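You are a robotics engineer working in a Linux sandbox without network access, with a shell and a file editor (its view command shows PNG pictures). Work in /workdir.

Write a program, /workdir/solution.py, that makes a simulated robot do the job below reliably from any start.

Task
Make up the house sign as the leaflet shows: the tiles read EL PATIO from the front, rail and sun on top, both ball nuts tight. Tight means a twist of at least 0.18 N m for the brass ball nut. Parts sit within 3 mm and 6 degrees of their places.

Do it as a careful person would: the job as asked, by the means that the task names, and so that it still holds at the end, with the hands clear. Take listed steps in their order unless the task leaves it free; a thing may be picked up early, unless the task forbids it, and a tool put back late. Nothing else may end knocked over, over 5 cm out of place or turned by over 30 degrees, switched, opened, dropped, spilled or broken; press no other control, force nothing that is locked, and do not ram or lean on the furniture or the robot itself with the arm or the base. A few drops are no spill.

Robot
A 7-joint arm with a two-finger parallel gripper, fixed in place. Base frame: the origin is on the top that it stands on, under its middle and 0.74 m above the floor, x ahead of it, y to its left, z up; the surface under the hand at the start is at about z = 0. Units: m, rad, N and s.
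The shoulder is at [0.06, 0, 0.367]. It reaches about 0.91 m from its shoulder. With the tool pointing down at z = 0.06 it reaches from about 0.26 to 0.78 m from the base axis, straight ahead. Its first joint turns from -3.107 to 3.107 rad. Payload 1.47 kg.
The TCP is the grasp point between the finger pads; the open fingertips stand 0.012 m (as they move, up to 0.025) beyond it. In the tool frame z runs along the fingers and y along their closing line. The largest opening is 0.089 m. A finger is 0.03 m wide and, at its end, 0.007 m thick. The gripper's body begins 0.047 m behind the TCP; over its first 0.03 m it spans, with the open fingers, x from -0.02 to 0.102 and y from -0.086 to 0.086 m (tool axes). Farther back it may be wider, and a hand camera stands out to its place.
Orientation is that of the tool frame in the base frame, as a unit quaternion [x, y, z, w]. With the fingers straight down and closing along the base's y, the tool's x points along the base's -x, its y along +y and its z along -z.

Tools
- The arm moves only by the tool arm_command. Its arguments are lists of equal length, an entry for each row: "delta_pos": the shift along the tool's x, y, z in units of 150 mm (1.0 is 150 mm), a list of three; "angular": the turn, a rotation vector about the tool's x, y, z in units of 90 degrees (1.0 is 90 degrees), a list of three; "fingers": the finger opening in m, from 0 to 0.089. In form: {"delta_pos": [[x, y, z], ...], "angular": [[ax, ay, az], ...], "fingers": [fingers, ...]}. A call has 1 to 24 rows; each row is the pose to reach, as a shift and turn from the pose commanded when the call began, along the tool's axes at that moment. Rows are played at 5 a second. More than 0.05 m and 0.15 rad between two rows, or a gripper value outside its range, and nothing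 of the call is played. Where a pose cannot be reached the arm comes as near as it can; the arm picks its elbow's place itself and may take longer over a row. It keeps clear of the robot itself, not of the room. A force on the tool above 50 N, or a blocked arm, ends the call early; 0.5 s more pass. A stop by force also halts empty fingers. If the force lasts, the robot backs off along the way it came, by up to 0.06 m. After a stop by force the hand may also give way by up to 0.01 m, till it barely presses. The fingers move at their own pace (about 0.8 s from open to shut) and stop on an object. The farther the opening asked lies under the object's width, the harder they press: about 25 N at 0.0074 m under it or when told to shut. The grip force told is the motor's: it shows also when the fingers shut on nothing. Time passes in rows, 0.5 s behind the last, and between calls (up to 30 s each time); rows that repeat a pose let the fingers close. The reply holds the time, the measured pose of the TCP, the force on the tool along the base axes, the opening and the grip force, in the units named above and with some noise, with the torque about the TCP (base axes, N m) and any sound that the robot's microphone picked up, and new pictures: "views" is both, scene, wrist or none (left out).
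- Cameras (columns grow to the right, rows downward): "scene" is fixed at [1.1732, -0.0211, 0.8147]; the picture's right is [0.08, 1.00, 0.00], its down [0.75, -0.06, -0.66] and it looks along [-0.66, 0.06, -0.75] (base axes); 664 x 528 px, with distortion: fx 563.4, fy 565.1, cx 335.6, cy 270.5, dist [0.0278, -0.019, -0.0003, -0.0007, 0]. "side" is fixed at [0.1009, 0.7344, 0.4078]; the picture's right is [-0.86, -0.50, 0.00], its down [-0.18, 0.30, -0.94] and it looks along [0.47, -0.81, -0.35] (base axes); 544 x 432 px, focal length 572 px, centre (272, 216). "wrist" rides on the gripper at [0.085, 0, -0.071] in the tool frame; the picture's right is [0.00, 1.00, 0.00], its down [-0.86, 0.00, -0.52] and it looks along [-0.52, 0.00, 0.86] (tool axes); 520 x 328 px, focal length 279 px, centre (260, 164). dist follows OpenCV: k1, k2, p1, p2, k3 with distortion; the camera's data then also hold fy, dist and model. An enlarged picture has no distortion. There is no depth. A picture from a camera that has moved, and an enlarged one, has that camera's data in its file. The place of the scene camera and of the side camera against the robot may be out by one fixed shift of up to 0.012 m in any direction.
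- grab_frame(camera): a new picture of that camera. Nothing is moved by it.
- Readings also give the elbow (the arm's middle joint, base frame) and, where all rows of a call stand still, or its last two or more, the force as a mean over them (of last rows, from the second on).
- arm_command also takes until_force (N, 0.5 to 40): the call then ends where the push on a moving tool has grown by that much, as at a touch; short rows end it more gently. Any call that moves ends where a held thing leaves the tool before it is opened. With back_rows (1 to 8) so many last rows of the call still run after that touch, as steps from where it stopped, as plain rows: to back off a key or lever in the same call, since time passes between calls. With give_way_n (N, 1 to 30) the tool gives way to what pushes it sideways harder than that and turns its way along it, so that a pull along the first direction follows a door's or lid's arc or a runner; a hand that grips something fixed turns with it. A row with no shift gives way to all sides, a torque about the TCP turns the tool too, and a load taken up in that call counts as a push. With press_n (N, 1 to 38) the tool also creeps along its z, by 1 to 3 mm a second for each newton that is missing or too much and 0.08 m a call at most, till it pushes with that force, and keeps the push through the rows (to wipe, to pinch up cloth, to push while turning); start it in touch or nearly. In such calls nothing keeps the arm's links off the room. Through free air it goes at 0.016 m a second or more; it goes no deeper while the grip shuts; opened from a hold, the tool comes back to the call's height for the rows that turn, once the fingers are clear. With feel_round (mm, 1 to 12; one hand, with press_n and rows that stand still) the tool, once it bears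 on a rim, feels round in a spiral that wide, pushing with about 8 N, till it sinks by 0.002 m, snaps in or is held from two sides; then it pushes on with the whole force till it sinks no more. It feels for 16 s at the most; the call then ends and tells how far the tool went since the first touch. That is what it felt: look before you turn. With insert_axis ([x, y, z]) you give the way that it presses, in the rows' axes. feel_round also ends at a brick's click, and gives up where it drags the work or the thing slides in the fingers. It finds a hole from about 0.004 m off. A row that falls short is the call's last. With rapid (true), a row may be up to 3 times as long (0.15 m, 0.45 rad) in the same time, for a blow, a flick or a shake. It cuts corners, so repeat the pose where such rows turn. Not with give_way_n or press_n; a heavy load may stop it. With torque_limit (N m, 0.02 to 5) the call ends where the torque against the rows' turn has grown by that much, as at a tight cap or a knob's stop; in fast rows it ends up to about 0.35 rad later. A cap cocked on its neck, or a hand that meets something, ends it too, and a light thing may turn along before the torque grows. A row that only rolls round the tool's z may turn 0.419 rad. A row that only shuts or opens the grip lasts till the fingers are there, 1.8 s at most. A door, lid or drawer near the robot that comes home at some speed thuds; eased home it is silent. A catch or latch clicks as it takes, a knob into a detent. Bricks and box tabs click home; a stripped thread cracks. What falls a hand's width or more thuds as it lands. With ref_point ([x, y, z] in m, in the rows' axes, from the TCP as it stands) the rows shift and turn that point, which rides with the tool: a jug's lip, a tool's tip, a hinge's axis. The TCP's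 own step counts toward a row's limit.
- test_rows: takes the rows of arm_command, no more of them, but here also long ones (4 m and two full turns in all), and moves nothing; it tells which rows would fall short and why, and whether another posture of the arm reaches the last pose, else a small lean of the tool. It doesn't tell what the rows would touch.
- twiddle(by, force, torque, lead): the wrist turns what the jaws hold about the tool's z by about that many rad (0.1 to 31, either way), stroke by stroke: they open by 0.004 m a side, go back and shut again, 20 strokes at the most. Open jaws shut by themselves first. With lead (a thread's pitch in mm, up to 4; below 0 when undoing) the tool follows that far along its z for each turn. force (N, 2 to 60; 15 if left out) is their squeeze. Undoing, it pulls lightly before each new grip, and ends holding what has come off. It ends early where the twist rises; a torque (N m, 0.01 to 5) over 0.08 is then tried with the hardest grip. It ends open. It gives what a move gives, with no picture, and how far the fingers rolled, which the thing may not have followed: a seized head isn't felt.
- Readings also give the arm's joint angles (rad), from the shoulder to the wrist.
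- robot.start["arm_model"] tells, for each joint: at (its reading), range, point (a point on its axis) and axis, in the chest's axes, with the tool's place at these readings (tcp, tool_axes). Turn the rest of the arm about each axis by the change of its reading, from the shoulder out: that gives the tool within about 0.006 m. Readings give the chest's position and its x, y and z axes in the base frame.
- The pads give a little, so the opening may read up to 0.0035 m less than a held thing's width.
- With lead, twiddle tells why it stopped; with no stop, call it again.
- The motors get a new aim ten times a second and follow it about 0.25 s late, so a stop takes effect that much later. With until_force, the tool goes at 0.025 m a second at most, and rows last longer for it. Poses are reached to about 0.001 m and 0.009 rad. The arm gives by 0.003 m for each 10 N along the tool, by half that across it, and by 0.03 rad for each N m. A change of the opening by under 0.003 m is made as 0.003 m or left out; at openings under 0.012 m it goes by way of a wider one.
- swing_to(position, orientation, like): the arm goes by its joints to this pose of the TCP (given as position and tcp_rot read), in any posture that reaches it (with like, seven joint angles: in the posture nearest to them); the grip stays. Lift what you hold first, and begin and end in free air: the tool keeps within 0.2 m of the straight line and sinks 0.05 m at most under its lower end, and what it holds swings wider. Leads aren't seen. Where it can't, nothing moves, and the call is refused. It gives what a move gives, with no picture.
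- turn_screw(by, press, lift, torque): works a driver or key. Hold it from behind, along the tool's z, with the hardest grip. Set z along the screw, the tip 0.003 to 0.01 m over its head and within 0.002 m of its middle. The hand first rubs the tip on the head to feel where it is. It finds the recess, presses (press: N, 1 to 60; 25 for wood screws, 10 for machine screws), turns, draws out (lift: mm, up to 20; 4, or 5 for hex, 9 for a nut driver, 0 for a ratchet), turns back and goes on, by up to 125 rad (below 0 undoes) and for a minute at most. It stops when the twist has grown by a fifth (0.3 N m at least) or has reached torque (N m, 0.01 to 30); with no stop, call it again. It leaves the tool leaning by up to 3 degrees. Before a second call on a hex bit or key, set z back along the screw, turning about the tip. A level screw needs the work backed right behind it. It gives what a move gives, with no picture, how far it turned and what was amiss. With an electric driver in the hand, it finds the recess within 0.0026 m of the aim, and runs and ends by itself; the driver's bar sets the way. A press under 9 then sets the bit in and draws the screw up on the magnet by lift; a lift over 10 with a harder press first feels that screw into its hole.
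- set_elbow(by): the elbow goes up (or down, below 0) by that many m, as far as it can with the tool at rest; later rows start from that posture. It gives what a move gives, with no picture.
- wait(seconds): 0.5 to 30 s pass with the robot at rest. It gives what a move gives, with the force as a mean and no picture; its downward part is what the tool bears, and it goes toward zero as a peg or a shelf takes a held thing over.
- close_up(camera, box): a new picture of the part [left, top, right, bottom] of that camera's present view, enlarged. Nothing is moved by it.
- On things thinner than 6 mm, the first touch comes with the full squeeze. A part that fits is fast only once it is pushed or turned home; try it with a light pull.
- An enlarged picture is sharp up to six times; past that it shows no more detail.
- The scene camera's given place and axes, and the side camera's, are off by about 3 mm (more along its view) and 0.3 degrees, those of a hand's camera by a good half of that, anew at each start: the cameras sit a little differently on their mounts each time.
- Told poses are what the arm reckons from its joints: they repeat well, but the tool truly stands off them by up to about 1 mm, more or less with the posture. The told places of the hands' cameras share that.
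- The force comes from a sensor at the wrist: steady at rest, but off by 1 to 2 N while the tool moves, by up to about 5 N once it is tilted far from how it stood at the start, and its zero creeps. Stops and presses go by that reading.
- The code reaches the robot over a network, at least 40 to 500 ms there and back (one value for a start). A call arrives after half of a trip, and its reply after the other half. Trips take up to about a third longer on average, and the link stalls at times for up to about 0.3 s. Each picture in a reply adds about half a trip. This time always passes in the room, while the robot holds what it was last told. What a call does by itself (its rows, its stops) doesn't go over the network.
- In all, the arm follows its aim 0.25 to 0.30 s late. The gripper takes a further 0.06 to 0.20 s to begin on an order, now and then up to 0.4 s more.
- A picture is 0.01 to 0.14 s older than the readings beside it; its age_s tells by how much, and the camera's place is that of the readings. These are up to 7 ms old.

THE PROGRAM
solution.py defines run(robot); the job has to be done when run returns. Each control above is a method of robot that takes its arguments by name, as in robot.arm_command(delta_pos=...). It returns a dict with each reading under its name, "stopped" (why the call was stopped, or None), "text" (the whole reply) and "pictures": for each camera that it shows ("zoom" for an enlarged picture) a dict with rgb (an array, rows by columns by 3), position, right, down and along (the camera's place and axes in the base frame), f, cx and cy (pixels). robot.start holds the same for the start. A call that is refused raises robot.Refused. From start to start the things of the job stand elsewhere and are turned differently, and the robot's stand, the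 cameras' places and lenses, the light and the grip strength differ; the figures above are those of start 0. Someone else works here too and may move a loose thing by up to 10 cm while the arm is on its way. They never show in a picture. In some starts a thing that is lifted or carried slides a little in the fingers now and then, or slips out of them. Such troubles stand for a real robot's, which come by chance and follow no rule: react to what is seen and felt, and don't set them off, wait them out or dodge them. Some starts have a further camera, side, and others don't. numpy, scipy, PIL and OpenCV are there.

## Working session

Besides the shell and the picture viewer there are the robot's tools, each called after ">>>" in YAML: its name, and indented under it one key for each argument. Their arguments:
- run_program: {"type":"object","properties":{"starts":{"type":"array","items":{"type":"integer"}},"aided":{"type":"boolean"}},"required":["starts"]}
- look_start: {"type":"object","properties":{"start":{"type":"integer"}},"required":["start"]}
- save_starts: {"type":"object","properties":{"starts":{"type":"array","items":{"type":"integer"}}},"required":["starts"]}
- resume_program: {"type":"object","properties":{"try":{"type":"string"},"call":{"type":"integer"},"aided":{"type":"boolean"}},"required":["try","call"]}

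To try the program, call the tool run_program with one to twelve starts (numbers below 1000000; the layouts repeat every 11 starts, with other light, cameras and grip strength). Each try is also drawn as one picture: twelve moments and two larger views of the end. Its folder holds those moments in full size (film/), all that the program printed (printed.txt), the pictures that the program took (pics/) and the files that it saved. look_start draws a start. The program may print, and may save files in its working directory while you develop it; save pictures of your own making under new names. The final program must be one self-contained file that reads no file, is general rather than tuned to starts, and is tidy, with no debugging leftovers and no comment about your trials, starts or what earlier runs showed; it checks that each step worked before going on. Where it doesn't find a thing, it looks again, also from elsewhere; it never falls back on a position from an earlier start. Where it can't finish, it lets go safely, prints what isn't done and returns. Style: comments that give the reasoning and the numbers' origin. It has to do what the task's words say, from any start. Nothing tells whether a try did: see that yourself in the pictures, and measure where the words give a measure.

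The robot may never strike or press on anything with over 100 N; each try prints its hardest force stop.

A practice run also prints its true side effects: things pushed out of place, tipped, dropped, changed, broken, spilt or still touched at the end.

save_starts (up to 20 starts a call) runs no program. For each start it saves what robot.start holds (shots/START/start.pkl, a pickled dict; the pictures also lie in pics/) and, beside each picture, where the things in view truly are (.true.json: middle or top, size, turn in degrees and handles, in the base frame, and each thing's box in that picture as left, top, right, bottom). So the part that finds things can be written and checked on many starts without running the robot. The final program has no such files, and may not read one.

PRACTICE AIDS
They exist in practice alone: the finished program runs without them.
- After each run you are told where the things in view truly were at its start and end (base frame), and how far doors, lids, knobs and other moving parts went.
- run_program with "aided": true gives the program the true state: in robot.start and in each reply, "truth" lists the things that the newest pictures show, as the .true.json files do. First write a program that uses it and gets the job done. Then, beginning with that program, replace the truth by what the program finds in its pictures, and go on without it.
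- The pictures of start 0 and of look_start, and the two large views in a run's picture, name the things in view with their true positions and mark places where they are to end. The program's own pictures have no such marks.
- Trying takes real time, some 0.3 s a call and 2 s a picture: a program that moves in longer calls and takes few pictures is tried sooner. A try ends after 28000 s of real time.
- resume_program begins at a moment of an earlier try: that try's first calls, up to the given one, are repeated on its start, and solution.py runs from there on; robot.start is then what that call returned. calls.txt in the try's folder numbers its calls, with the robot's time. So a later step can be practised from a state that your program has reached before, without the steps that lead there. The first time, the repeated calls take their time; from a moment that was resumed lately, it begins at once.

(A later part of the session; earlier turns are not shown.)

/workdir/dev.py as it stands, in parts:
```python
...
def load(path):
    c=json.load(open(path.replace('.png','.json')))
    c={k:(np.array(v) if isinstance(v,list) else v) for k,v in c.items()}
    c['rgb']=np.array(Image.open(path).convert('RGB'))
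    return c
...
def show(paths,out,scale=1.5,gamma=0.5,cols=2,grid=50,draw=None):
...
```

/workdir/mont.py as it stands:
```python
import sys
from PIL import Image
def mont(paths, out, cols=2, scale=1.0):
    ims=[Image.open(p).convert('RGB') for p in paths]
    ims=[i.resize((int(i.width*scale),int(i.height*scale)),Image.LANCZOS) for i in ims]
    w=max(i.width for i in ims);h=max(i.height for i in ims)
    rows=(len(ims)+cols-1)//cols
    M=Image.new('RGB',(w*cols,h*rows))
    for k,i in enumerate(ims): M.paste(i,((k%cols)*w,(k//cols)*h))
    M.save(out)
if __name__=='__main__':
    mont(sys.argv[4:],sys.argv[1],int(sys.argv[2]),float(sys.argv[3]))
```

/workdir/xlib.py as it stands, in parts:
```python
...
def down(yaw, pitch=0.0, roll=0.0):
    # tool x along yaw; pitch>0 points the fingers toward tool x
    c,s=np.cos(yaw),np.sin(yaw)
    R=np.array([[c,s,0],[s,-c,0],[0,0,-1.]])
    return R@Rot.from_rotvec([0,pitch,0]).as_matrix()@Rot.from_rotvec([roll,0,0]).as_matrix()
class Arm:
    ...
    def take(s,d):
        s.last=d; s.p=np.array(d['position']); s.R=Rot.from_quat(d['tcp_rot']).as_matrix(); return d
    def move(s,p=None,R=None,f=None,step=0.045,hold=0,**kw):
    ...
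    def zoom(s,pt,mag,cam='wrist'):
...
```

>>> run_program:
  starts: [0]

```text
start 0: the program ran to its end; ended at 80 s after 53 calls; force stops 0; side effects: none; picture: runs/006_start0/film.png
truly, at the start (base frame, m): lemon tile middle [0.787, -0.217, 0.05], turned 150.0 degrees; letter e tile middle [0.303, 0.238, 0.05], turned 147.0 degrees; letter l tile middle [0.854, -0.151, 0.05], turned 150.0 degrees; flower tile middle [0.276, 0.149, 0.05], turned 147.0 degrees; letter p tile middle [0.388, 0.184, 0.05], turned 147.0 degrees; letter a tile middle [0.811, -0.126, 0.05], turned 150.0 degrees; letter t tile middle [0.318, 0.122, 0.05], turned 147.0 degrees; letter i tile middle [0.744, -0.192, 0.05], turned 150.0 degrees; letter o tile middle [0.767, -0.101, 0.05], turned 150.0 degrees; lemon tile middle [0.345, 0.211, 0.05], turned 147.0 degrees; top rail middle [0.509, 0.16, 0.016], turned 134.0 degrees; sun crest middle [0.368, -0.041, 0.044], turned 107.0 degrees; brass ball nut middle [0.575, -0.337, 0.022], turned 173.0 degrees; brass ball nut middle [0.221, 0.114, 0.022], turned 166.0 degrees; tile stand middle [0.321, 0.173, 0.013], turned 147.0 degrees
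truly, at the end (base frame, m): lemon tile middle [0.787, -0.217, 0.05], turned 150.0 degrees; letter e tile middle [0.303, 0.238, 0.05], turned 147.0 degrees; letter l tile middle [0.854, -0.151, 0.05], turned 150.0 degrees; flower tile middle [0.276, 0.149, 0.05], turned 147.0 degrees; letter p tile middle [0.388, 0.184, 0.05], turned 147.0 degrees; letter a tile middle [0.811, -0.126, 0.05], turned 150.0 degrees; letter t tile middle [0.318, 0.122, 0.05], turned 147.0 degrees; letter i tile middle [0.744, -0.192, 0.05], turned 150.0 degrees; letter o tile middle [0.767, -0.101, 0.05], turned 150.0 degrees; lemon tile middle [0.345, 0.211, 0.05], turned 147.0 degrees; top rail middle [0.509, 0.16, 0.016], turned 134.0 degrees; sun crest middle [0.368, -0.041, 0.044], turned 107.0 degrees; brass ball nut middle [0.575, -0.337, 0.022], turned 173.0 degrees; brass ball nut middle [0.221, 0.114, 0.022], turned 166.0 degrees; tile stand middle [0.321, 0.173, 0.013], turned 147.0 degrees; crest stand middle [0.368, -0.041, 0.013], turned 107.0 degrees
0.1] [ 0.0004 -0.0028  0.0001] None [-1.152, -0.213, 0.808, 2.578, 0.449, 0.927, -2.546] [0.0, -0.3, -0.1] 0.0888
move [ 0.6017 -0.3323  0.2   ] err [-0.7312 -0.2134  0.3   ] [-0.0034  0.009  -0.001 ] None [-0.33, 1.353, -0.826, 0.33, 0.499, 1.871, -0.789] [0.3, -1.1, 0.1] 0.0888
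move [ 0.6017 -0.3323  0.1136] err [ 1.4688  0.9866 -0.5505] [ 0.0042 -0.0065 -0.0009] None [-0.323, 1.421, -0.611, 0.433, 0.323, 1.698, -0.735] [0.6, -0.7, -0.2] 0.0888
4.00 times; it has an f, cx and cy of its own (328, 520, 3)
move [ 0.6032 -0.3313  0.2   ] err [ -1.6   0.9 -22.1] [-0.0048  0.0055 -0.001 ] None [-0.372, 1.389, -0.586, 0.274, 0.286, 1.855, -0.735] [0.4, -0.7, -0.6] 0.0888
move [ 0.6354 -0.1443  0.2184] err [-1.174  -0.9412  0.4456] [-0.0016 -0.0022  0.0012] None [0.431, 0.625, -0.801, 1.731, 0.492, 0.929, 0.243] [-0.2, 0.2, 0.3] 0.0888
move [ 0.6354 -0.1443  0.2184] err [ 1.526   0.7588 -0.4544] [-0.0024 -0.004   0.0012] None [0.428, 0.632, -0.796, 1.719, 0.494, 0.934, 0.246] [0.0, 0.0, 0.0] 0.0888
2.00 times; it has an f, cx and cy of its own (328, 520, 3)
move [ 0.6679 -0.1035  0.2108] err [-0.1744 -0.0033  0.2349] [-0.0025  0.0023 -0.0015] None [0.209, 0.75, -0.473, 1.37, 0.188, 1.189, -1.033] [0.2, -0.2, -0.2] 0.0888
2.00 times; it has an f, cx and cy of its own (328, 520, 3)
move [ 0.6239 -0.1602  0.2172] err [-0.7361 -0.3962  0.2335] [-0.0039  0.0021 -0.0009] None [0.483, 0.757, -0.988, 1.651, 0.689, 1.122, 1.225] [-0.1, -0.1, -0.1] 0.0888
2.00 times; it has an f, cx and cy of its own (328, 520, 3)
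move [ 0.6232 -0.1606  0.2174] err [0.2 0.3 0. ] [0. 0. 0.] None [0.483, 0.757, -0.988, 1.651, 0.689, 1.122, 1.225] [0.0, -0.1, -0.2] 0.0888
move [0.4103 0.0832 0.2184] err [-0.5877 -0.697  -1.1544] [0.0047 0.0082 0.0041] None [2.328, 0.471, -2.033, 2.618, 0.506, 0.757, 0.674] [0.0, -0.2, -0.1] 0.0888
move [0.4103 0.0832 0.2184] err [ 1.1123  0.903  -0.1544] [-0.0021 -0.004  -0.0051] None [2.316, 0.461, -2.026, 2.604, 0.496, 0.771, 0.672] [-0.1, 0.0, -0.1] 0.0888
2.00 times; it has an f, cx and cy of its own (328, 520, 3)
move [0.4428 0.124  0.2108] err [ 0.0119 -0.2592  0.0349] [0.0003 0.0012 0.0001] None [2.328, -0.162, -1.963, 2.297, -0.267, 0.96, -0.241] [0.3, -0.3, -0.2] 0.0888
2.00 times; it has an f, cx and cy of its own (328, 520, 3)
move [0.3913 0.1027 0.2172] err [-0.1159 -0.0961 -0.1665] [-0.0003  0.0045 -0.0017] None [2.655, 0.332, -2.34, 2.625, 0.342, 0.782, -2.302] [0.0, -0.2, 0.0] 0.0888
2.00 times; it has an f, cx and cy of its own (328, 520, 3)
```

```bash
cd /workdir; ls runs/006_start0/pics/*.png | xargs -n1 basename | tr '\n' ' '; python3 - <<'EOF'
from dev import *
import glob
F=sorted(glob.glob('runs/006_start0/pics/*zoom.png'))
show(F[:4],'pics/m1.png',1.3,0.7)
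show(F[4:14],'pics/m2.png',1.15,0.6,cols=3)
EOF
```

```text
000_scene.png 000_side.png 000_wrist.png 004_zoom.png 005_zoom.png 007_zoom.png 010_zoom.png 013_zoom.png 016_zoom.png 020_zoom.png 023_zoom.png 027_zoom.png 030_zoom.png 032_zoom.png 037_zoom.png 039_zoom.png 045_zoom.png 050_zoom.png 052_zoom.png 055_zoom.png 059_zoom.png 062_zoom.png 064_zoom.png 
```

View /workdir/pics/m1.png

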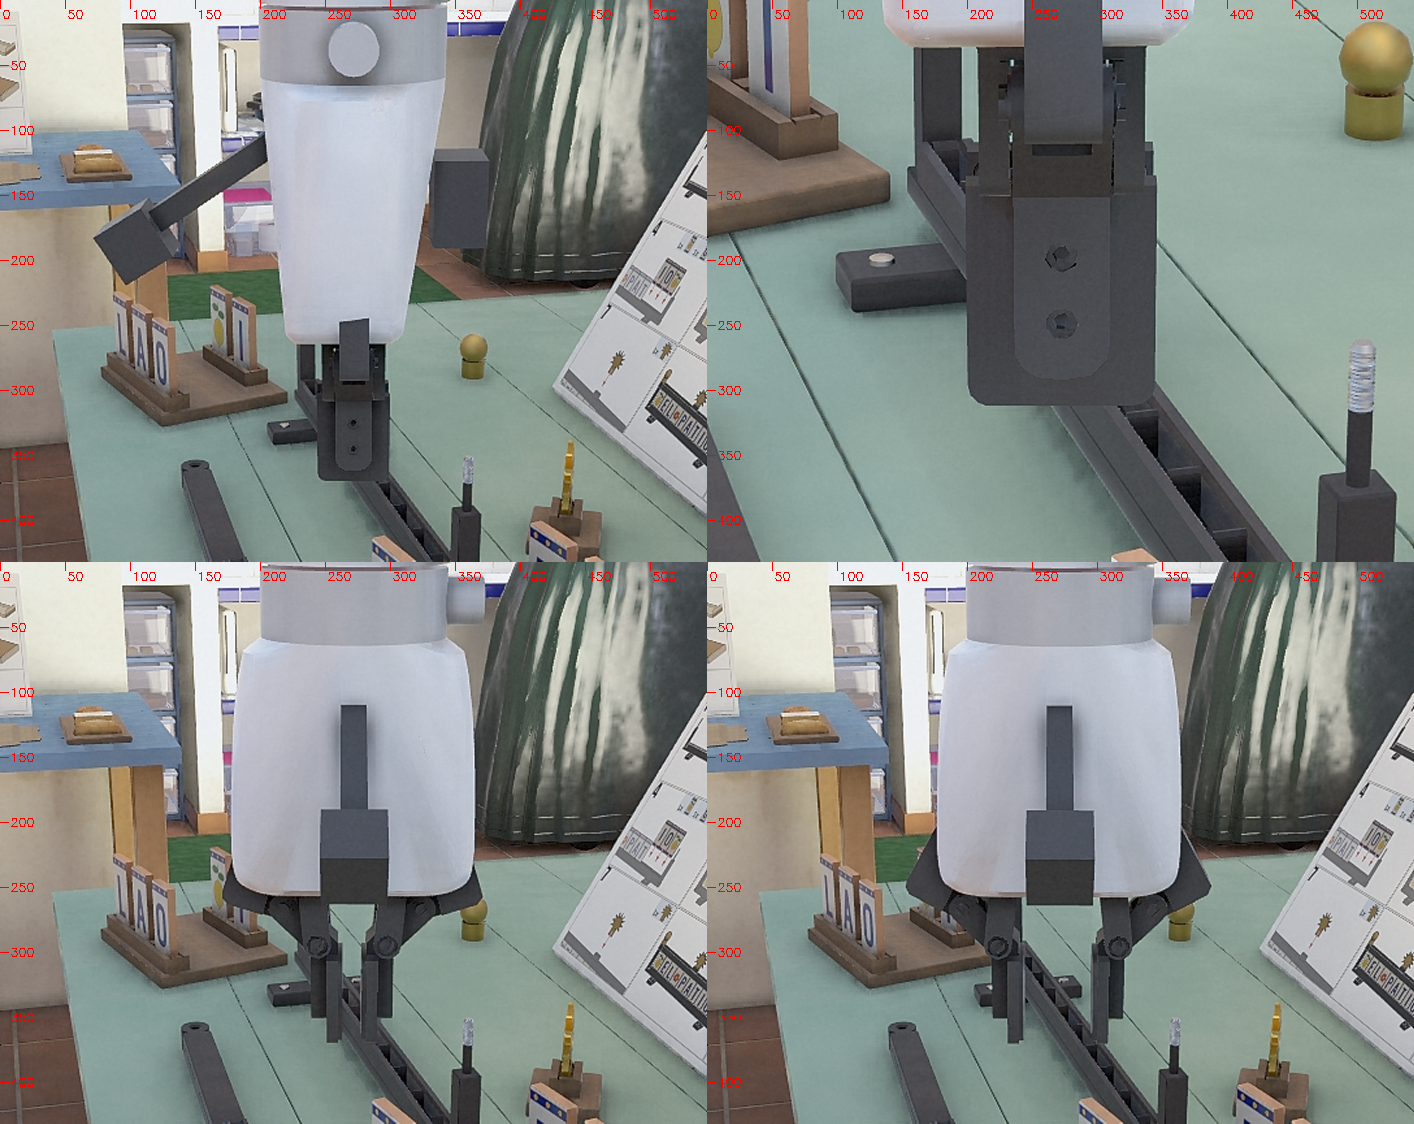

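View /workdir/pics/m2.png

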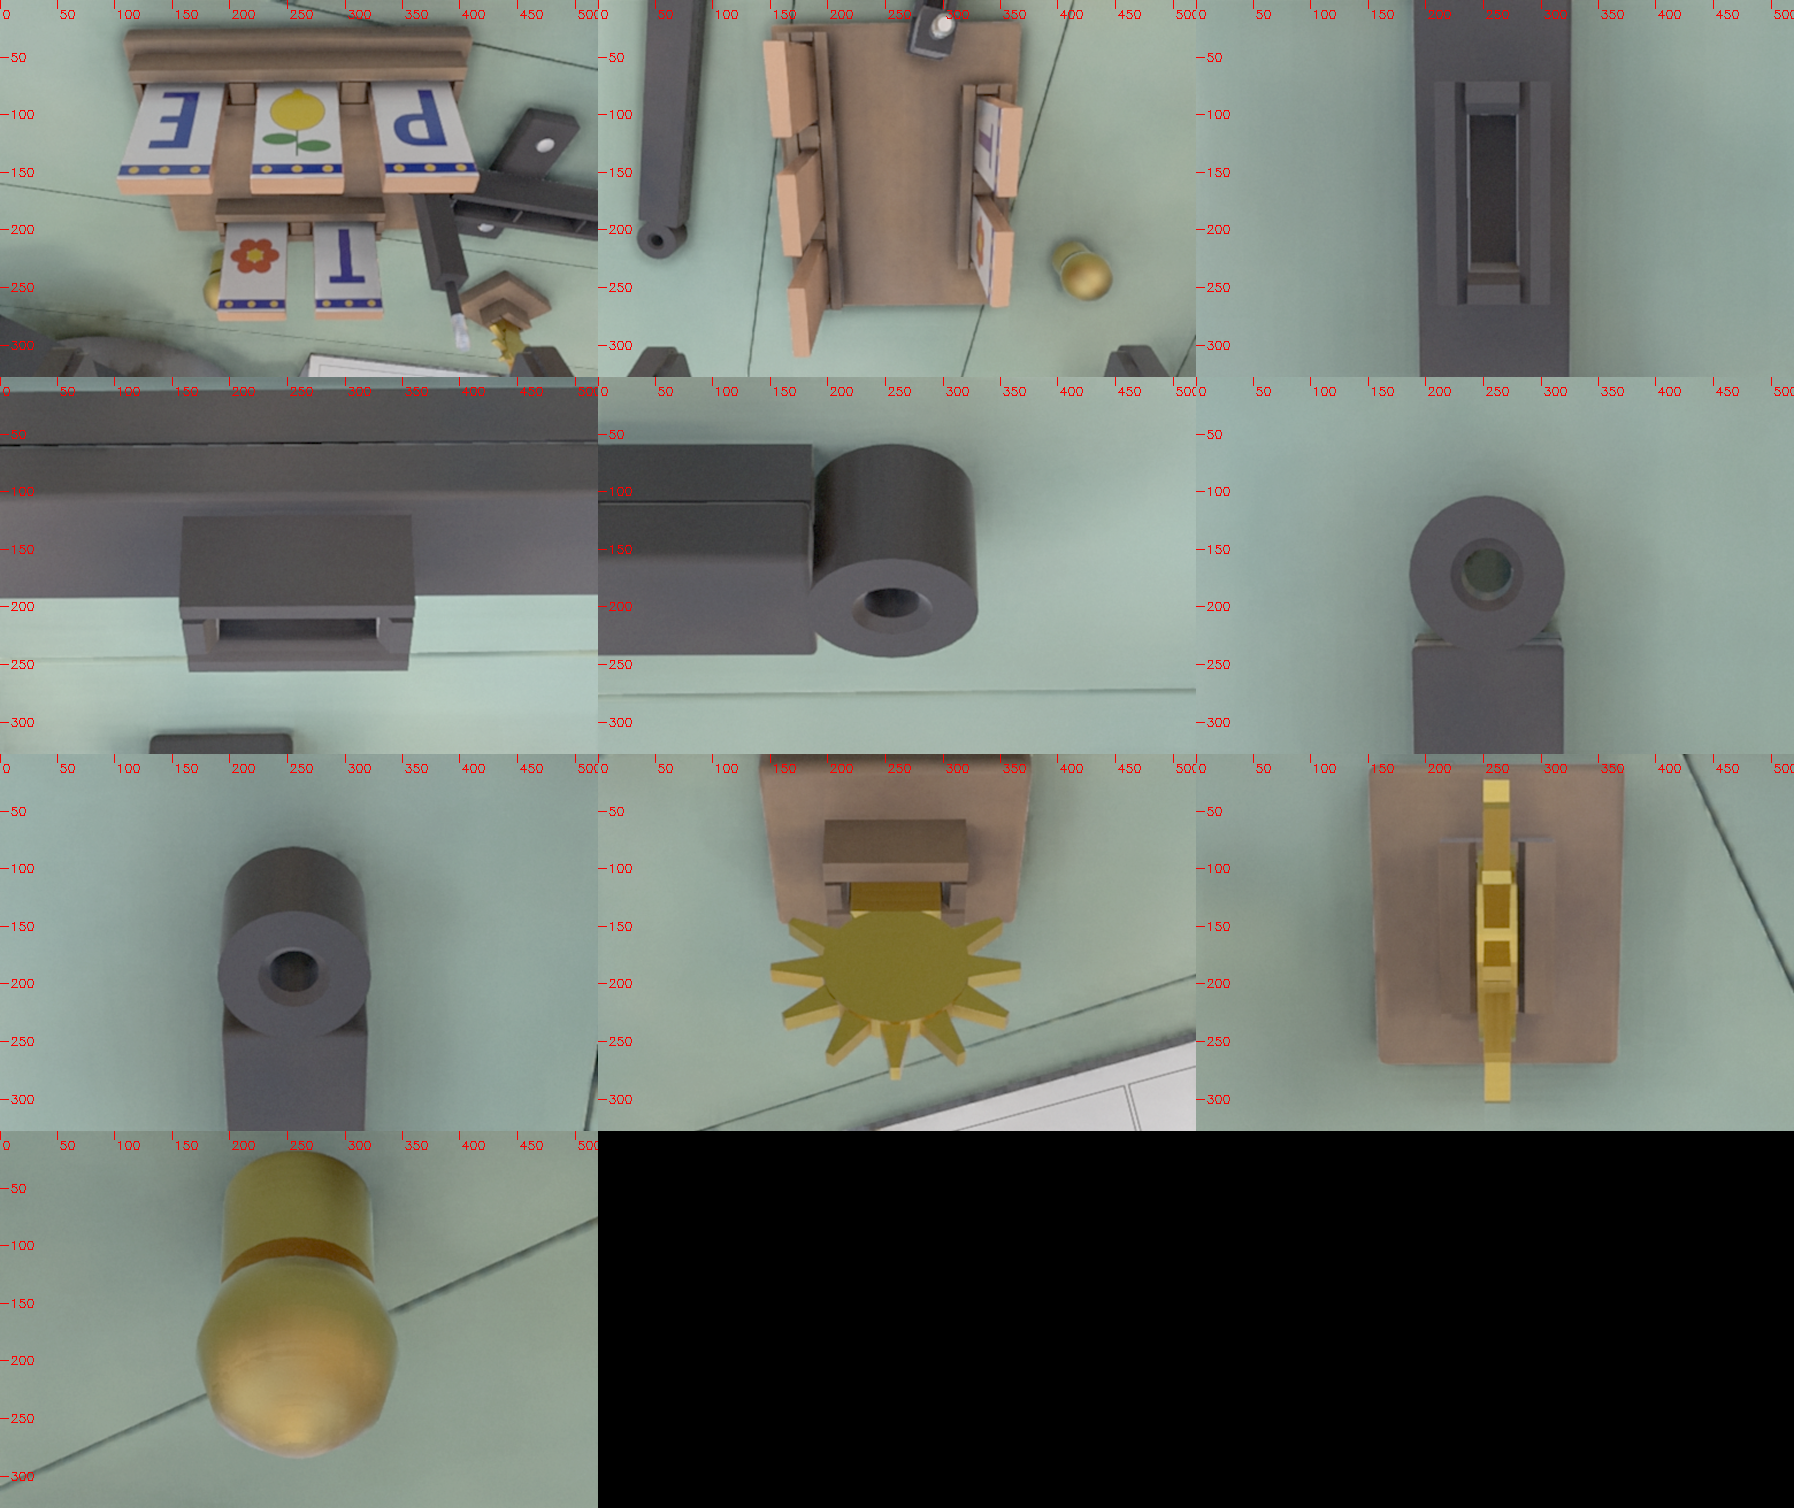

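```bash
cd /workdir; cat > kin.py <<'EOF'
from dev import *
from xlib import down, rz
class Kin:
    def __init__(s,start):
        m=start['arm_model']; c=np.array(start['chest position'])
        s.at=np.array(m['at']); s.rng=np.array(m['range']); s.pt=np.array(m['point'])+c; s.ax=np.array(m['axis']); s.ax/=np.linalg.norm(s.ax,axis=1)[:,None]
        s.tcp=np.array(m['tcp'])+c; s.R=np.array(m['tool_axes']).T
    def fk(s,q):
        R=np.eye(3);t=np.zeros(3);P=[];A=[]
        for M,p,a in zip(Rot.from_rotvec(s.ax*(q-s.at)[:,None]).as_matrix(),s.pt,s.ax):
            P.append(R@p+t);A.append(R@a); t=t+R@(p-M@p); R=R@M
        return R@s.tcp+t,R@s.R,np.array(P),np.array(A)
    def ik(s,p,R,q=None,it=80):
        if q is None:
            az=np.arctan2(p[1],p[0]-0.06); q=np.array([az,0.4,0,1.8,0,1.0,(az-np.arctan2(R[1,0],R[0,0])+np.pi)%(2*np.pi)-np.pi])
        for i in range(it):
            pp,RR,P,A=s.fk(q)
            e=np.r_[p-pp,0.3*Rot.from_matrix(R@RR.T).as_rotvec()]
            J=np.vstack([np.cross(A,pp-P).T,0.3*A.T])
            Ji=J.T@np.linalg.inv(J@J.T+1e-4*np.eye(6))
            dq=Ji@e+(np.eye(7)-Ji@J)@(np.array([0,0,-0.3*q[2],0,0,0,0]))
            dq*=min(1,0.3/np.abs(dq).max())
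            q=np.clip(q+dq,s.rng[:,0],s.rng[:,1]); q[3]=max(q[3],0.6)
            if np.abs(dq).max()<1e-3: break
        return q,np.linalg.norm(e)
EOF
python3 - <<'EOF'
from kin import *
for st in range(11):
    d=pickle.load(open(f'shots/{st}/start.pkl','rb')); K=Kin(d)
    if st==0:
        q=np.array([2.328, 0.471, -2.033, 2.618, 0.506, 0.757, 0.674]); print(K.fk(q)[:2], '0.4097 0.0825 0.2172')
    out=[]
    for t in json.load(open(f'shots/{st}/pics/000_scene.true.json'))['things']:
        if 'tile' in t['name'] and 'stand' not in t['name'] and t['centre'][0]>0.55:
            for pitch in range(0,80,5):
                R=down(np.radians(t['yaw']+180),np.radians(pitch))
                p=np.array([*t['centre'][:2],0.087-0.016])-R[:,2]*0.014
                q,e=K.ik(p,R); q2,e2=K.ik(p+[0,0,0.03],R,q)
                if e<1e-3 and e2<1e-3 and min(q[3],q2[3])>0.75: break
            out.append(f"{t['name'][:8]}:{pitch} j6={q[5]:.2f}")
    print(st,t['yaw'],out)
EOF
```

```text
(array([0.4104, 0.0825, 0.2175]), array([[ 0.7014, -0.7092,  0.0705],
       [-0.7065, -0.705 , -0.0629],
       [ 0.0943, -0.0057, -0.9955]])) 0.4097 0.0825 0.2172
0 147.0 ['lemon ti:15 j6=0.73', 'letter l:30 j6=0.49', 'letter a:15 j6=0.78', 'letter i:0 j6=1.11', 'letter o:5 j6=0.92']
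1 121.0 ['lemon ti:0 j6=0.91', 'letter l:10 j6=0.85', 'letter a:0 j6=0.99', 'letter i:0 j6=0.77', 'letter o:0 j6=0.84']
2 137.0 ['lemon ti:10 j6=0.90', 'letter l:20 j6=0.70', 'letter a:10 j6=0.84', 'letter i:0 j6=1.05', 'letter o:0 j6=1.00']
3 142.0 ['lemon ti:0 j6=0.99', 'letter l:10 j6=0.87', 'letter a:0 j6=1.02', 'letter i:0 j6=0.82', 'letter o:0 j6=0.85']
4 128.0 ['lemon ti:5 j6=0.99', 'letter l:75 j6=1.13', 'letter a:40 j6=0.92', 'letter i:0 j6=0.98', 'letter o:25 j6=0.94']
5 143.0 ['lemon ti:5 j6=1.03', 'letter l:75 j6=1.15', 'letter a:75 j6=1.22', 'letter i:0 j6=1.00', 'letter o:30 j6=0.97']
6 163.0 ['lemon ti:15 j6=0.79', 'letter l:20 j6=0.62', 'letter a:5 j6=0.99', 'letter i:5 j6=0.94', 'letter o:0 j6=0.95']
7 116.0 ['lemon ti:10 j6=0.81', 'letter l:20 j6=0.68', 'letter a:5 j6=1.02', 'letter i:0 j6=0.98', 'letter o:0 j6=0.98']
8 133.0 ['lemon ti:0 j6=1.10', 'letter l:5 j6=1.03', 'letter a:0 j6=0.98', 'letter i:0 j6=0.88', 'letter o:0 j6=0.80']
9 128.0 ['lemon ti:10 j6=0.87', 'letter l:30 j6=0.57', 'letter a:15 j6=0.81', 'letter i:0 j6=1.02', 'letter o:5 j6=0.94']
10 158.0 ['lemon ti:15 j6=0.74', 'letter l:25 j6=0.55', 'letter a:10 j6=0.90', 'letter i:0 j6=1.13', 'letter o:0 j6=1.05']
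```

```bash
cd /workdir; (cat xlib.py; sed -n '3,$p' kin.py) > solution.py; cat >> solution.py <<'EOF'
def run(robot):
    a=Arm(robot); D=np.radians; K=Kin(robot.start)
    a.move(a.p*[1,1,0]+[0,0,0.40])
    stops=[(0.36,45,22),(0.62,25,31),(0.66,-8,31),(0.64,-38,31),(0.40,-30,22),(0.38,8,22)]
    for r,az,pitch in stops:
        p=np.array([0.06+r*np.cos(D(az)),r*np.sin(D(az)),0.39]); R=down(D(az),D(pitch))
        q,e=K.ik(p,R)
        d=a.take(robot.swing_to(position=p.tolist(),orientation=Rot.from_matrix(R).as_quat().tolist(),like=q.tolist()))
        print(d['t'],e.round(4),q,d['joint angles'],(a.p-p)*1000,d['stopped'])
        robot.grab_frame(camera='wrist')
EOF
```

```text
(no output)
```

>>> run_program:
  starts: [0,1,2,3,4,5]

```text
start 0: the program ran to its end; ended at 15 s after 13 calls; force stops 0; side effects: none; picture: runs/007_start0/film.png
truly, at the start (base frame, m): lemon tile middle [0.787, -0.217, 0.05], turned 150.0 degrees; letter e tile middle [0.303, 0.238, 0.05], turned 147.0 degrees; letter l tile middle [0.854, -0.151, 0.05], turned 150.0 degrees; flower tile middle [0.276, 0.149, 0.05], turned 147.0 degrees; letter p tile middle [0.388, 0.184, 0.05], turned 147.0 degrees; letter a tile middle [0.811, -0.126, 0.05], turned 150.0 degrees; letter t tile middle [0.318, 0.122, 0.05], turned 147.0 degrees; letter i tile middle [0.744, -0.192, 0.05], turned 150.0 degrees; letter o tile middle [0.767, -0.101, 0.05], turned 150.0 degrees; lemon tile middle [0.345, 0.211, 0.05], turned 147.0 degrees; top rail middle [0.509, 0.16, 0.016], turned 134.0 degrees; sun crest middle [0.368, -0.041, 0.044], turned 107.0 degrees; brass ball nut middle [0.575, -0.337, 0.022], turned 173.0 degrees; brass ball nut middle [0.221,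 0.114, 0.022], turned 166.0 degrees; tile stand middle [0.321, 0.173, 0.013], turned 147.0 degrees
truly, at the end (base frame, m): lemon tile middle [0.787, -0.217, 0.05], turned 150.0 degrees; letter e tile middle [0.303, 0.238, 0.05], turned 147.0 degrees; letter l tile middle [0.854, -0.151, 0.05], turned 150.0 degrees; flower tile middle [0.276, 0.149, 0.05], turned 147.0 degrees; letter p tile middle [0.388, 0.184, 0.05], turned 147.0 degrees; letter a tile middle [0.811, -0.126, 0.05], turned 150.0 degrees; letter t tile middle [0.318, 0.122, 0.05], turned 147.0 degrees; letter i tile middle [0.744, -0.192, 0.05], turned 150.0 degrees; letter o tile middle [0.767, -0.101, 0.05], turned 150.0 degrees; lemon tile middle [0.345, 0.211, 0.05], turned 147.0 degrees; top rail middle [0.509, 0.16, 0.016], turned 134.0 degrees; sun crest middle [0.368, -0.041, 0.044], turned 107.0 degrees; brass ball nut middle [0.575, -0.337, 0.022], turned 173.0 degrees; brass ball nut middle [0.221, 0.114, 0.022], turned 166.0 degrees; crest stand middle [0.368, -0.041, 0.013], turned 107.0 degrees; tile stand middle [0.321, 0.173, 0.013], turned 147.0 degrees
move [0.3883 0.2516 0.4   ] err [-0.5 -0.1  0.1] [-0.002  0.     0.   ] None [0.689, -0.223, -0.031, 2.066, -0.009, 1.299, -2.48] [-0.2, -0.1, 0.0] 0.0888
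4.5 0.0001 [ 0.7852 -0.7156 -0.0001  2.6013  0.0001  0.8719 -0.0003] [0.764, -0.714, 0.019, 2.601, 0.014, 0.873, -0.01] [-0.2584  0.1416 -0.3   ] None
6.5 0.0 [ 0.4362  0.123   0.      1.9268  0.0001  0.5507 -0.0002] [0.48, 0.127, -0.047, 1.918, 0.009, 0.564, -0.007] [ 0.5892 -0.7233 -0.6   ] None
8.1 0.0 [-0.1396  0.2549  0.      1.7537  0.      0.5918  0.    ] [-0.131, 0.257, -0.012, 1.749, 0.007, 0.597, -0.009] [-0.0769 -1.3458 -0.1   ] None
10.8 0.0 [-0.6631  0.1884  0.      1.8427 -0.0001  0.5693  0.0002] [-0.66, 0.19, -0.002, 1.838, 0.0, 0.576, 0.002] [1.1731 0.9233 0.3   ] None
13.4 0.0 [-0.5236 -0.5558  0.0001  2.5018  0.0001  0.8116  0.0001] [-0.513, -0.553, -0.012, 2.498, -0.007, 0.815, 0.005] [ 0.2898 -0.7     0.1   ] None
15.2 0.0 [ 0.1395 -0.6342  0.      2.553   0.0001  0.8387 -0.0001] [0.136, -0.63, 0.007, 2.55, -0.003, 0.84, 0.005] [ 0.7981  0.4142 -0.3   ] None

start 1: the program ran to its end; ended at 19 s after 13 calls; force stops 0; side effects: none; picture: runs/007_start1/film.png
truly, at the start (base frame, m): lemon tile middle [0.675, -0.263, 0.05], turned 132.0 degrees; letter e tile middle [0.215, 0.362, 0.05], turned 167.0 degrees; letter l tile middle [0.759, -0.221, 0.05], turned 132.0 degrees; flower tile middle [0.219, 0.268, 0.05], turned 167.0 degrees; letter p tile middle [0.312, 0.339, 0.05], turned 167.0 degrees; letter a tile middle [0.725, -0.184, 0.05], turned 132.0 degrees; letter t tile middle [0.267, 0.257, 0.05], turned 167.0 degrees; letter i tile middle [0.641, -0.226, 0.05], turned 132.0 degrees; letter o tile middle [0.691, -0.147, 0.05], turned 132.0 degrees; lemon tile middle [0.264, 0.35, 0.05], turned 167.0 degrees; top rail middle [0.611, 0.118, 0.016], turned 139.0 degrees; sun crest middle [0.372, -0.031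, 0.044], turned 121.0 degrees; brass ball nut middle [0.595, -0.258, 0.022], turned 147.0 degrees; brass ball nut middle [0.184, 0.087, 0.022], turned 130.0 degrees; house sign leaflet middle [0.352, -0.287, 0.133], turned 126.0 degrees; crest stand middle [0.372, -0.031, 0.013], turned 121.0 degrees
truly, at the end (base frame, m): lemon tile middle [0.675, -0.263, 0.05], turned 132.0 degrees; letter e tile middle [0.215, 0.362, 0.05], turned 167.0 degrees; letter l tile middle [0.759, -0.221, 0.05], turned 132.0 degrees; flower tile middle [0.219, 0.268, 0.05], turned 167.0 degrees; letter p tile middle [0.312, 0.339, 0.05], turned 167.0 degrees; letter a tile middle [0.725, -0.184, 0.05], turned 132.0 degrees; letter t tile middle [0.267, 0.257, 0.05], turned 167.0 degrees; letter i tile middle [0.641, -0.226, 0.05], turned 132.0 degrees; letter o tile middle [0.691, -0.147, 0.05], turned 132.0 degrees; lemon tile middle [0.264, 0.35, 0.05], turned 167.0 degrees; top rail middle [0.611, 0.118, 0.016], turned 139.0 degrees; sun crest middle [0.372, -0.031, 0.044], turned 121.0 degrees; brass ball nut middle [0.595, -0.258, 0.022], turned 147.0 degrees; brass ball nut middle [0.184, 0.087, 0.022], turned 130.0 degrees; crest stand middle [0.372, -0.031, 0.013], turned 121.0 degrees
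move [ 0.3677 -0.2811  0.4   ] err [-0.1 -0.1  0.2] [0. 0. 0.] None [-0.651, -0.213, -0.08, 2.056, -0.017, 1.297, 2.416] [-0.2, -0.6, 0.1] 0.0887
4.7 0.0001 [ 0.7852 -0.7148 -0.0001  2.6     0.      0.8723 -0.0003] [0.763, -0.714, 0.021, 2.599, 0.017, 0.874, -0.019] [-0.0584  0.5416 -0.1   ] None
7.4 0.0 [ 0.4362  0.1234  0.      1.9257  0.0002  0.5514 -0.0002] [0.543, 0.126, -0.11, 1.922, 0.016, 0.559, -0.007] [0.0892 0.0767 0.1   ] None
10.7 0.0 [-0.1396  0.2553  0.      1.7526  0.0001  0.5926 -0.    ] [-0.131, 0.253, -0.007, 1.758, 0.003, 0.588, 0.0] [-0.4769  2.0542 -0.3   ] None
13.1 0.0 [-0.6631  0.1887  0.      1.8416 -0.      0.5701  0.0001] [-0.637, 0.185, -0.026, 1.847, 0.007, 0.569, -0.007] [-0.7269  1.0233  0.3   ] None
16.4 0.0 [-0.5236 -0.5552  0.      2.5006 -0.      0.8121  0.0001] [-0.511, -0.555, -0.009, 2.501, -0.014, 0.813, 0.012] [ 0.1898 -0.     -0.1   ] None
18.8 0.0 [ 0.1396 -0.6335 -0.      2.5518  0.      0.8392 -0.0001] [0.131, -0.637, 0.01, 2.555, 0.003, 0.836, 0.0] [-0.3019  0.7142 -0.2   ] None

start 2: the program ran to its end; ended at 16 s after 13 calls; force stops 0; side effects: none; picture: runs/007_start2/film.png
truly, at the start (base frame, m): lemon tile middle [0.749, -0.301, 0.05], turned 152.0 degrees; letter e tile middle [0.301, 0.284, 0.05], turned 126.0 degrees; letter l tile middle [0.814, -0.234, 0.05], turned 152.0 degrees; flower tile middle [0.243, 0.211, 0.05], turned 126.0 degrees; letter p tile middle [0.36, 0.204, 0.05], turned 126.0 degrees; letter a tile middle [0.77, -0.21, 0.05], turned 152.0 degrees; letter t tile middle [0.273, 0.171, 0.05], turned 126.0 degrees; letter i tile middle [0.705, -0.277, 0.05], turned 152.0 degrees; letter o tile middle [0.726, -0.186, 0.05], turned 152.0 degrees; lemon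 tile middle [0.331, 0.244, 0.05], turned 126.0 degrees; top rail middle [0.63, 0.066, 0.016], turned 140.0 degrees; sun crest middle [0.416, -0.038, 0.044], turned 152.0 degrees; brass ball nut middle [0.564, -0.379, 0.022], turned 172.0 degrees; brass ball nut middle [0.381, 0.081, 0.022], turned 138.0 degrees; house sign leaflet middle [0.285, -0.247, 0.133], turned 137.0 degrees
truly, at the end (base frame, m): lemon tile middle [0.749, -0.301, 0.05], turned 152.0 degrees; letter e tile middle [0.301, 0.284, 0.05], turned 126.0 degrees; letter l tile middle [0.814, -0.234, 0.05], turned 152.0 degrees; flower tile middle [0.243, 0.211, 0.05], turned 126.0 degrees; letter p tile middle [0.36, 0.204, 0.05], turned 126.0 degrees; letter a tile middle [0.77, -0.21, 0.05], turned 152.0 degrees; letter t tile middle [0.273, 0.171, 0.05], turned 126.0 degrees; letter i tile middle [0.705, -0.277, 0.05], turned 152.0 degrees; letter o tile middle [0.726, -0.186, 0.05], turned 152.0 degrees; lemon tile middle [0.331, 0.244, 0.05], turned 126.0 degrees; top rail middle [0.63, 0.066, 0.016], turned 140.0 degrees; sun crest middle [0.416, -0.038, 0.044], turned 152.0 degrees; brass ball nut middle [0.564, -0.379, 0.022], turned 172.0 degrees; brass ball nut middle [0.381, 0.081, 0.022], turned 138.0 degrees; crest stand middle [0.416, -0.038, 0.013], turned 152.0 degrees; tile stand middle [0.294, 0.218, 0.013], turned 126.0 degrees
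move [ 0.2479 -0.2573  0.4   ] err [0.2 0.6 1. ] [ 0.002 -0.002  0.   ] None [-1.051, -0.557, 0.087, 2.337, 0.047, 1.358, 2.154] [0.2, 0.0, 0.1] 0.0889
4.1 0.0001 [ 0.785  -0.7152 -0.0002  2.6014  0.      0.8715 -0.0005] [0.768, -0.717, 0.016, 2.602, 0.016, 0.871, -0.014] [-0.5584  0.2416  0.    ] None
7.0 0.0 [ 0.436   0.1234 -0.      1.9268  0.0003  0.5504 -0.0005] [0.483, 0.122, -0.047, 1.927, 0.002, 0.553, 0.002] [-0.3108  0.0767  0.2   ] None
9.5 0.0 [-0.14    0.2554 -0.      1.7535  0.0003  0.5917 -0.0005] [-0.141, 0.251, 0.005, 1.759, 0.0, 0.586, -0.002] [-0.3769  1.1542  0.    ] None
11.3 0.0 [-0.6635  0.1891 -0.      1.8423  0.0003  0.5692 -0.0004] [-0.684, 0.185, 0.023, 1.848, -0.003, 0.567, 0.007] [-0.5269  0.8233 -0.1   ] None
13.3 0.0 [-0.524  -0.5551 -0.0002  2.5017  0.0001  0.8111 -0.0005] [-0.515, -0.567, -0.003, 2.513, -0.007, 0.805, 0.01] [-0.5102  2.2    -0.2   ] None
15.9 0.0 [ 0.1392 -0.6337 -0.0002  2.553   0.0001  0.8384 -0.0006] [0.133, -0.635, 0.007, 2.553, 0.0, 0.841, 0.003] [-0.4019 -0.2858  0.4   ] None

start 3: the program ran to its end; ended at 18 s after 13 calls; force stops 0; side effects: none; picture: runs/007_start3/film.png
truly, at the start (base frame, m): lemon tile middle [0.7, -0.258, 0.05], turned 143.0 degrees; letter e tile middle [0.244, 0.295, 0.05], turned 142.0 degrees; letter l tile middle [0.774, -0.201, 0.05], turned 143.0 degrees; flower tile middle [0.209, 0.209, 0.05], turned 142.0 degrees; letter p tile middle [0.323, 0.234, 0.05], turned 142.0 degrees; letter a tile middle [0.734, -0.171, 0.05], turned 143.0 degrees; letter t tile middle [0.248, 0.178, 0.05], turned 142.0 degrees; letter i tile middle [0.66, -0.228, 0.05], turned 143.0 degrees; letter o tile middle [0.694, -0.141, 0.05], turned 143.0 degrees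; lemon tile middle [0.284, 0.265, 0.05], turned 142.0 degrees; top rail middle [0.562, 0.136, 0.016], turned 130.0 degrees; sun crest middle [0.374, -0.002, 0.044], turned 108.0 degrees; brass ball nut middle [0.618, -0.279, 0.022], turned 40.0 degrees; brass ball nut middle [0.195, 0.009, 0.022], turned 109.0 degrees; crest stand middle [0.374, -0.002, 0.013], turned 108.0 degrees; tile stand middle [0.256, 0.229, 0.013], turned 142.0 degrees
truly, at the end (base frame, m): lemon tile middle [0.7, -0.258, 0.05], turned 143.0 degrees; letter e tile middle [0.244, 0.295, 0.05], turned 142.0 degrees; letter l tile middle [0.774, -0.201, 0.05], turned 143.0 degrees; flower tile middle [0.209, 0.209, 0.05], turned 142.0 degrees; letter p tile middle [0.323, 0.234, 0.05], turned 142.0 degrees; letter a tile middle [0.734, -0.171, 0.05], turned 143.0 degrees; letter t tile middle [0.248, 0.178, 0.05], turned 142.0 degrees; letter i tile middle [0.66, -0.228, 0.05], turned 143.0 degrees; letter o tile middle [0.694, -0.141, 0.05], turned 143.0 degrees; lemon tile middle [0.284, 0.265, 0.05], turned 142.0 degrees; top rail middle [0.562, 0.136, 0.016], turned 130.0 degrees; sun crest middle [0.374, -0.002, 0.044], turned 108.0 degrees; brass ball nut middle [0.618, -0.279, 0.022], turned 40.0 degrees; brass ball nut middle [0.195, 0.009, 0.022], turned 109.0 degrees; crest stand middle [0.374, -0.002, 0.013], turned 108.0 degrees; house sign leaflet middle [0.342, -0.24, 0.133], turned 132.0 degrees
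move [0.4485 0.1146 0.4   ] err [-0.2  0.5  0.6] [-0.002 -0.002 -0.002] None [1.604, -0.611, -1.023, 2.063, -0.517, 1.443, -2.4] [-0.5, 0.0, 0.3] 0.0888
4.9 0.0001 [ 0.7857 -0.7158  0.0002  2.6003 -0.0002  0.873   0.0007] [0.768, -0.714, 0.012, 2.599, 0.017, 0.874, -0.016] [0.1416 0.0416 0.2   ] None
7.5 0.0 [ 0.4366  0.1225 -0.      1.9264 -0.0004  0.5515  0.0006] [0.471, 0.126, -0.037, 1.922, 0.007, 0.56, -0.007] [ 0.0892 -0.3233  0.3   ] None
9.9 0.0 [-0.1394  0.2541 -0.      1.7538 -0.0003  0.5925  0.0004] [-0.14, 0.257, -0.003, 1.751, 0.002, 0.599, -0.002] [-0.5769 -1.2458 -0.4   ] None
12.1 0.0 [-0.6632  0.1876 -0.      1.8428 -0.0002  0.5701  0.0003] [-0.674, 0.188, 0.009, 1.843, 0.009, 0.569, -0.005] [-0.8269 -1.0767  0.7   ] None
14.7 0.0 [-0.5235 -0.5567  0.      2.5013 -0.0002  0.8129  0.0003] [-0.52, -0.56, 0.0, 2.506, -0.005, 0.808, 0.003] [-0.2102  0.5    -0.3   ] None
17.3 0.0 [ 0.1399 -0.6348  0.0001  2.5523 -0.0002  0.8401  0.0006] [0.133, -0.634, 0.009, 2.552, 0.003, 0.841, -0.002] [-0.0019  0.5142  0.5   ] None

start 4: the program ran to its end; ended at 16 s after 13 calls; force stops 0; side effects: none; picture: runs/007_start4/film.png
truly, at the start (base frame, m): lemon tile middle [0.695, -0.327, 0.05], turned 100.0 degrees; letter e tile middle [0.268, 0.235, 0.05], turned 126.0 degrees; letter l tile middle [0.788, -0.337, 0.05], turned 100.0 degrees; flower tile middle [0.211, 0.162, 0.05], turned 126.0 degrees; letter p tile middle [0.328, 0.155, 0.05], turned 126.0 degrees; letter a tile middle [0.779, -0.287, 0.05], turned 100.0 degrees; letter t tile middle [0.24, 0.121, 0.05], turned 126.0 degrees; letter i tile middle [0.687, -0.278, 0.05], turned 100.0 degrees; letter o tile middle [0.771, -0.238, 0.05], turned 100.0 degrees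; lemon tile middle [0.298, 0.195, 0.05], turned 126.0 degrees; top rail middle [0.556, 0.047, 0.016], turned 133.0 degrees; sun crest middle [0.37, -0.063, 0.044], turned 128.0 degrees; brass ball nut middle [0.549, -0.314, 0.022], turned 47.0 degrees; brass ball nut middle [0.148, 0.058, 0.022], turned 141.0 degrees; tile stand middle [0.262, 0.168, 0.013], turned 126.0 degrees; crest stand middle [0.37, -0.063, 0.013], turned 128.0 degrees
truly, at the end (base frame, m): lemon tile middle [0.695, -0.327, 0.05], turned 100.0 degrees; letter e tile middle [0.268, 0.235, 0.05], turned 126.0 degrees; letter l tile middle [0.788, -0.337, 0.05], turned 100.0 degrees; flower tile middle [0.211, 0.162, 0.05], turned 126.0 degrees; letter p tile middle [0.328, 0.155, 0.05], turned 126.0 degrees; letter a tile middle [0.779, -0.287, 0.05], turned 100.0 degrees; letter t tile middle [0.24, 0.121, 0.05], turned 126.0 degrees; letter i tile middle [0.687, -0.278, 0.05], turned 100.0 degrees; letter o tile middle [0.771, -0.238, 0.05], turned 100.0 degrees; lemon tile middle [0.298, 0.195, 0.05], turned 126.0 degrees; top rail middle [0.556, 0.047, 0.016], turned 133.0 degrees; sun crest middle [0.37, -0.063, 0.044], turned 128.0 degrees; brass ball nut middle [0.549, -0.314, 0.022], turned 47.0 degrees; brass ball nut middle [0.148, 0.058, 0.022], turned 141.0 degrees; crest stand middle [0.37, -0.063, 0.013], turned 128.0 degrees; tile stand middle [0.262, 0.168, 0.013], turned 126.0 degrees
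move [0.4435 0.1324 0.4   ] err [-0.7  0.7 -0.2] [-0.002 -0.002 -0.002] None [1.613, -0.578, -1.009, 2.068, -0.487, 1.424, -2.381] [-0.2, 0.1, -0.2] 0.0887
4.6 0.0001 [ 0.7853 -0.7157 -0.0001  2.6009 -0.0002  0.8723 -0.0002] [0.771, -0.714, 0.01, 2.601, 0.012, 0.871, -0.01] [ 0.7416  0.1416 -0.2   ] None
7.5 0.0 [ 0.4362  0.1229 -0.0001  1.9265 -0.      0.551  -0.0003] [0.482, 0.124, -0.045, 1.923, 0.007, 0.557, -0.003] [-0.5108  0.4767  0.6   ] None
9.3 0.0 [-0.1397  0.255  -0.      1.7532  0.      0.5922 -0.0003] [-0.136, 0.255, -0.007, 1.751, 0.01, 0.599, -0.014] [-0.4769 -1.1458 -0.5   ] None
11.1 0.0 [-0.6633  0.1886 -0.      1.8419 -0.      0.5698 -0.0002] [-0.665, 0.187, -0.002, 1.843, 0.01, 0.572, -0.009] [-1.3269 -0.7767  0.8   ] None
13.9 0.0 [-0.5237 -0.5555 -0.0001  2.5012 -0.0002  0.8118 -0.0002] [-0.518, -0.557, -0.005, 2.501, -0.002, 0.813, 0.002] [ 0.2898 -0.      0.5   ] None
15.8 0.0 [ 0.1395 -0.6341 -0.0002  2.5525 -0.0002  0.8391 -0.0002] [0.133, -0.632, 0.007, 2.55, 0.002, 0.841, 0.002] [ 0.2981 -0.2858  0.5   ] None

start 5: the program ran to its end; ended at 14 s after 13 calls; force stops 0; side effects: none; picture: runs/007_start5/film.png
truly, at the start (base frame, m): lemon tile middle [0.719, -0.29, 0.05], turned 102.0 degrees; letter e tile middle [0.306, 0.172, 0.05], turned 148.0 degrees; letter l tile middle [0.812, -0.295, 0.05], turned 102.0 degrees; flower tile middle [0.28, 0.082, 0.05], turned 148.0 degrees; letter p tile middle [0.391, 0.119, 0.05], turned 148.0 degrees; letter a tile middle [0.802, -0.246, 0.05], turned 102.0 degrees; letter t tile middle [0.323, 0.056, 0.05], turned 148.0 degrees; letter i tile middle [0.708, -0.241, 0.05], turned 102.0 degrees; letter o tile middle [0.791, -0.198, 0.05], turned 102.0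 degrees; lemon tile middle [0.349, 0.146, 0.05], turned 148.0 degrees; top rail middle [0.555, 0.056, 0.016], turned -49.0 degrees; sun crest middle [0.397, -0.088, 0.044], turned 143.0 degrees; brass ball nut middle [0.628, -0.358, 0.022], turned 133.0 degrees; brass ball nut middle [0.253, -0.082, 0.022], turned 132.0 degrees; house sign leaflet middle [0.395, -0.343, 0.133], turned 129.0 degrees; crest stand middle [0.397, -0.088, 0.013], turned 143.0 degrees
truly, at the end (base frame, m): lemon tile middle [0.719, -0.29, 0.05], turned 102.0 degrees; letter e tile middle [0.306, 0.172, 0.05], turned 148.0 degrees; letter l tile middle [0.812, -0.295, 0.05], turned 102.0 degrees; flower tile middle [0.28, 0.082, 0.05], turned 148.0 degrees; letter p tile middle [0.391, 0.119, 0.05], turned 148.0 degrees; letter a tile middle [0.802, -0.246, 0.05], turned 102.0 degrees; letter t tile middle [0.323, 0.056, 0.05], turned 148.0 degrees; letter i tile middle [0.708, -0.241, 0.05], turned 102.0 degrees; letter o tile middle [0.791, -0.198, 0.05], turned 102.0 degrees; lemon tile middle [0.349, 0.146, 0.05], turned 148.0 degrees; top rail middle [0.555, 0.056, 0.016], turned -49.0 degrees; sun crest middle [0.397, -0.088, 0.044], turned 143.0 degrees; brass ball nut middle [0.628, -0.358, 0.022], turned 133.0 degrees; brass ball nut middle [0.253, -0.082, 0.022], turned 132.0 degrees; tile stand middle [0.325, 0.107, 0.013], turned 148.0 degrees; crest stand middle [0.397, -0.088, 0.013], turned 143.0 degrees
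move [ 0.3974 -0.2373  0.4   ] err [-0.1 -0.5 -0.1] [ 0.    -0.002  0.   ] None [-0.742, -0.227, 0.113, 2.07, 0.026, 1.297, 2.503] [-0.4, 0.0, -0.2] 0.0888
4.5 0.0001 [ 0.7856 -0.7154  0.0001  2.6004  0.0001  0.8725  0.0003] [0.761, -0.717, 0.021, 2.601, 0.023, 0.874, -0.021] [-0.6584  0.1416  0.2   ] None
6.6 0.0 [0.4364 0.1228 0.     1.9264 0.     0.5513 0.0001] [0.536, 0.124, -0.105, 1.927, 0.03, 0.552, -0.023] [ 0.2892 -0.3233 -0.6   ] None
8.2 0.0 [-0.1397  0.2544  0.      1.7537  0.0002  0.5923 -0.0002] [-0.131, 0.257, -0.014, 1.754, 0.014, 0.588, -0.009] [ 0.3231 -1.7458 -0.3   ] None
9.8 0.0 [-0.6635  0.1879 -0.      1.8426  0.0004  0.5698 -0.0005] [-0.675, 0.188, 0.01, 1.843, 0.002, 0.567, -0.003] [-0.5269 -1.0767  0.2   ] None
11.7 0.0 [-0.5238 -0.5564 -0.0002  2.5014  0.0002  0.8125 -0.0004] [-0.522, -0.56, 0.0, 2.506, -0.003, 0.806, 0.0] [-0.3102  0.3     0.    ] None
13.4 0.0 [ 0.1397 -0.6346 -0.      2.5525  0.0001  0.8396  0.    ] [0.136, -0.637, 0.007, 2.555, -0.002, 0.836, 0.007] [-0.4019  0.5142  0.    ] None
```

```bash
cd /workdir
python3 mont.py pics/m1.png 3 1 $(ls runs/007_start4/pics/*wrist.png | tail -6) $(ls runs/007_start2/pics/*wrist.png | tail -6)
```

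```text
(no output)
```

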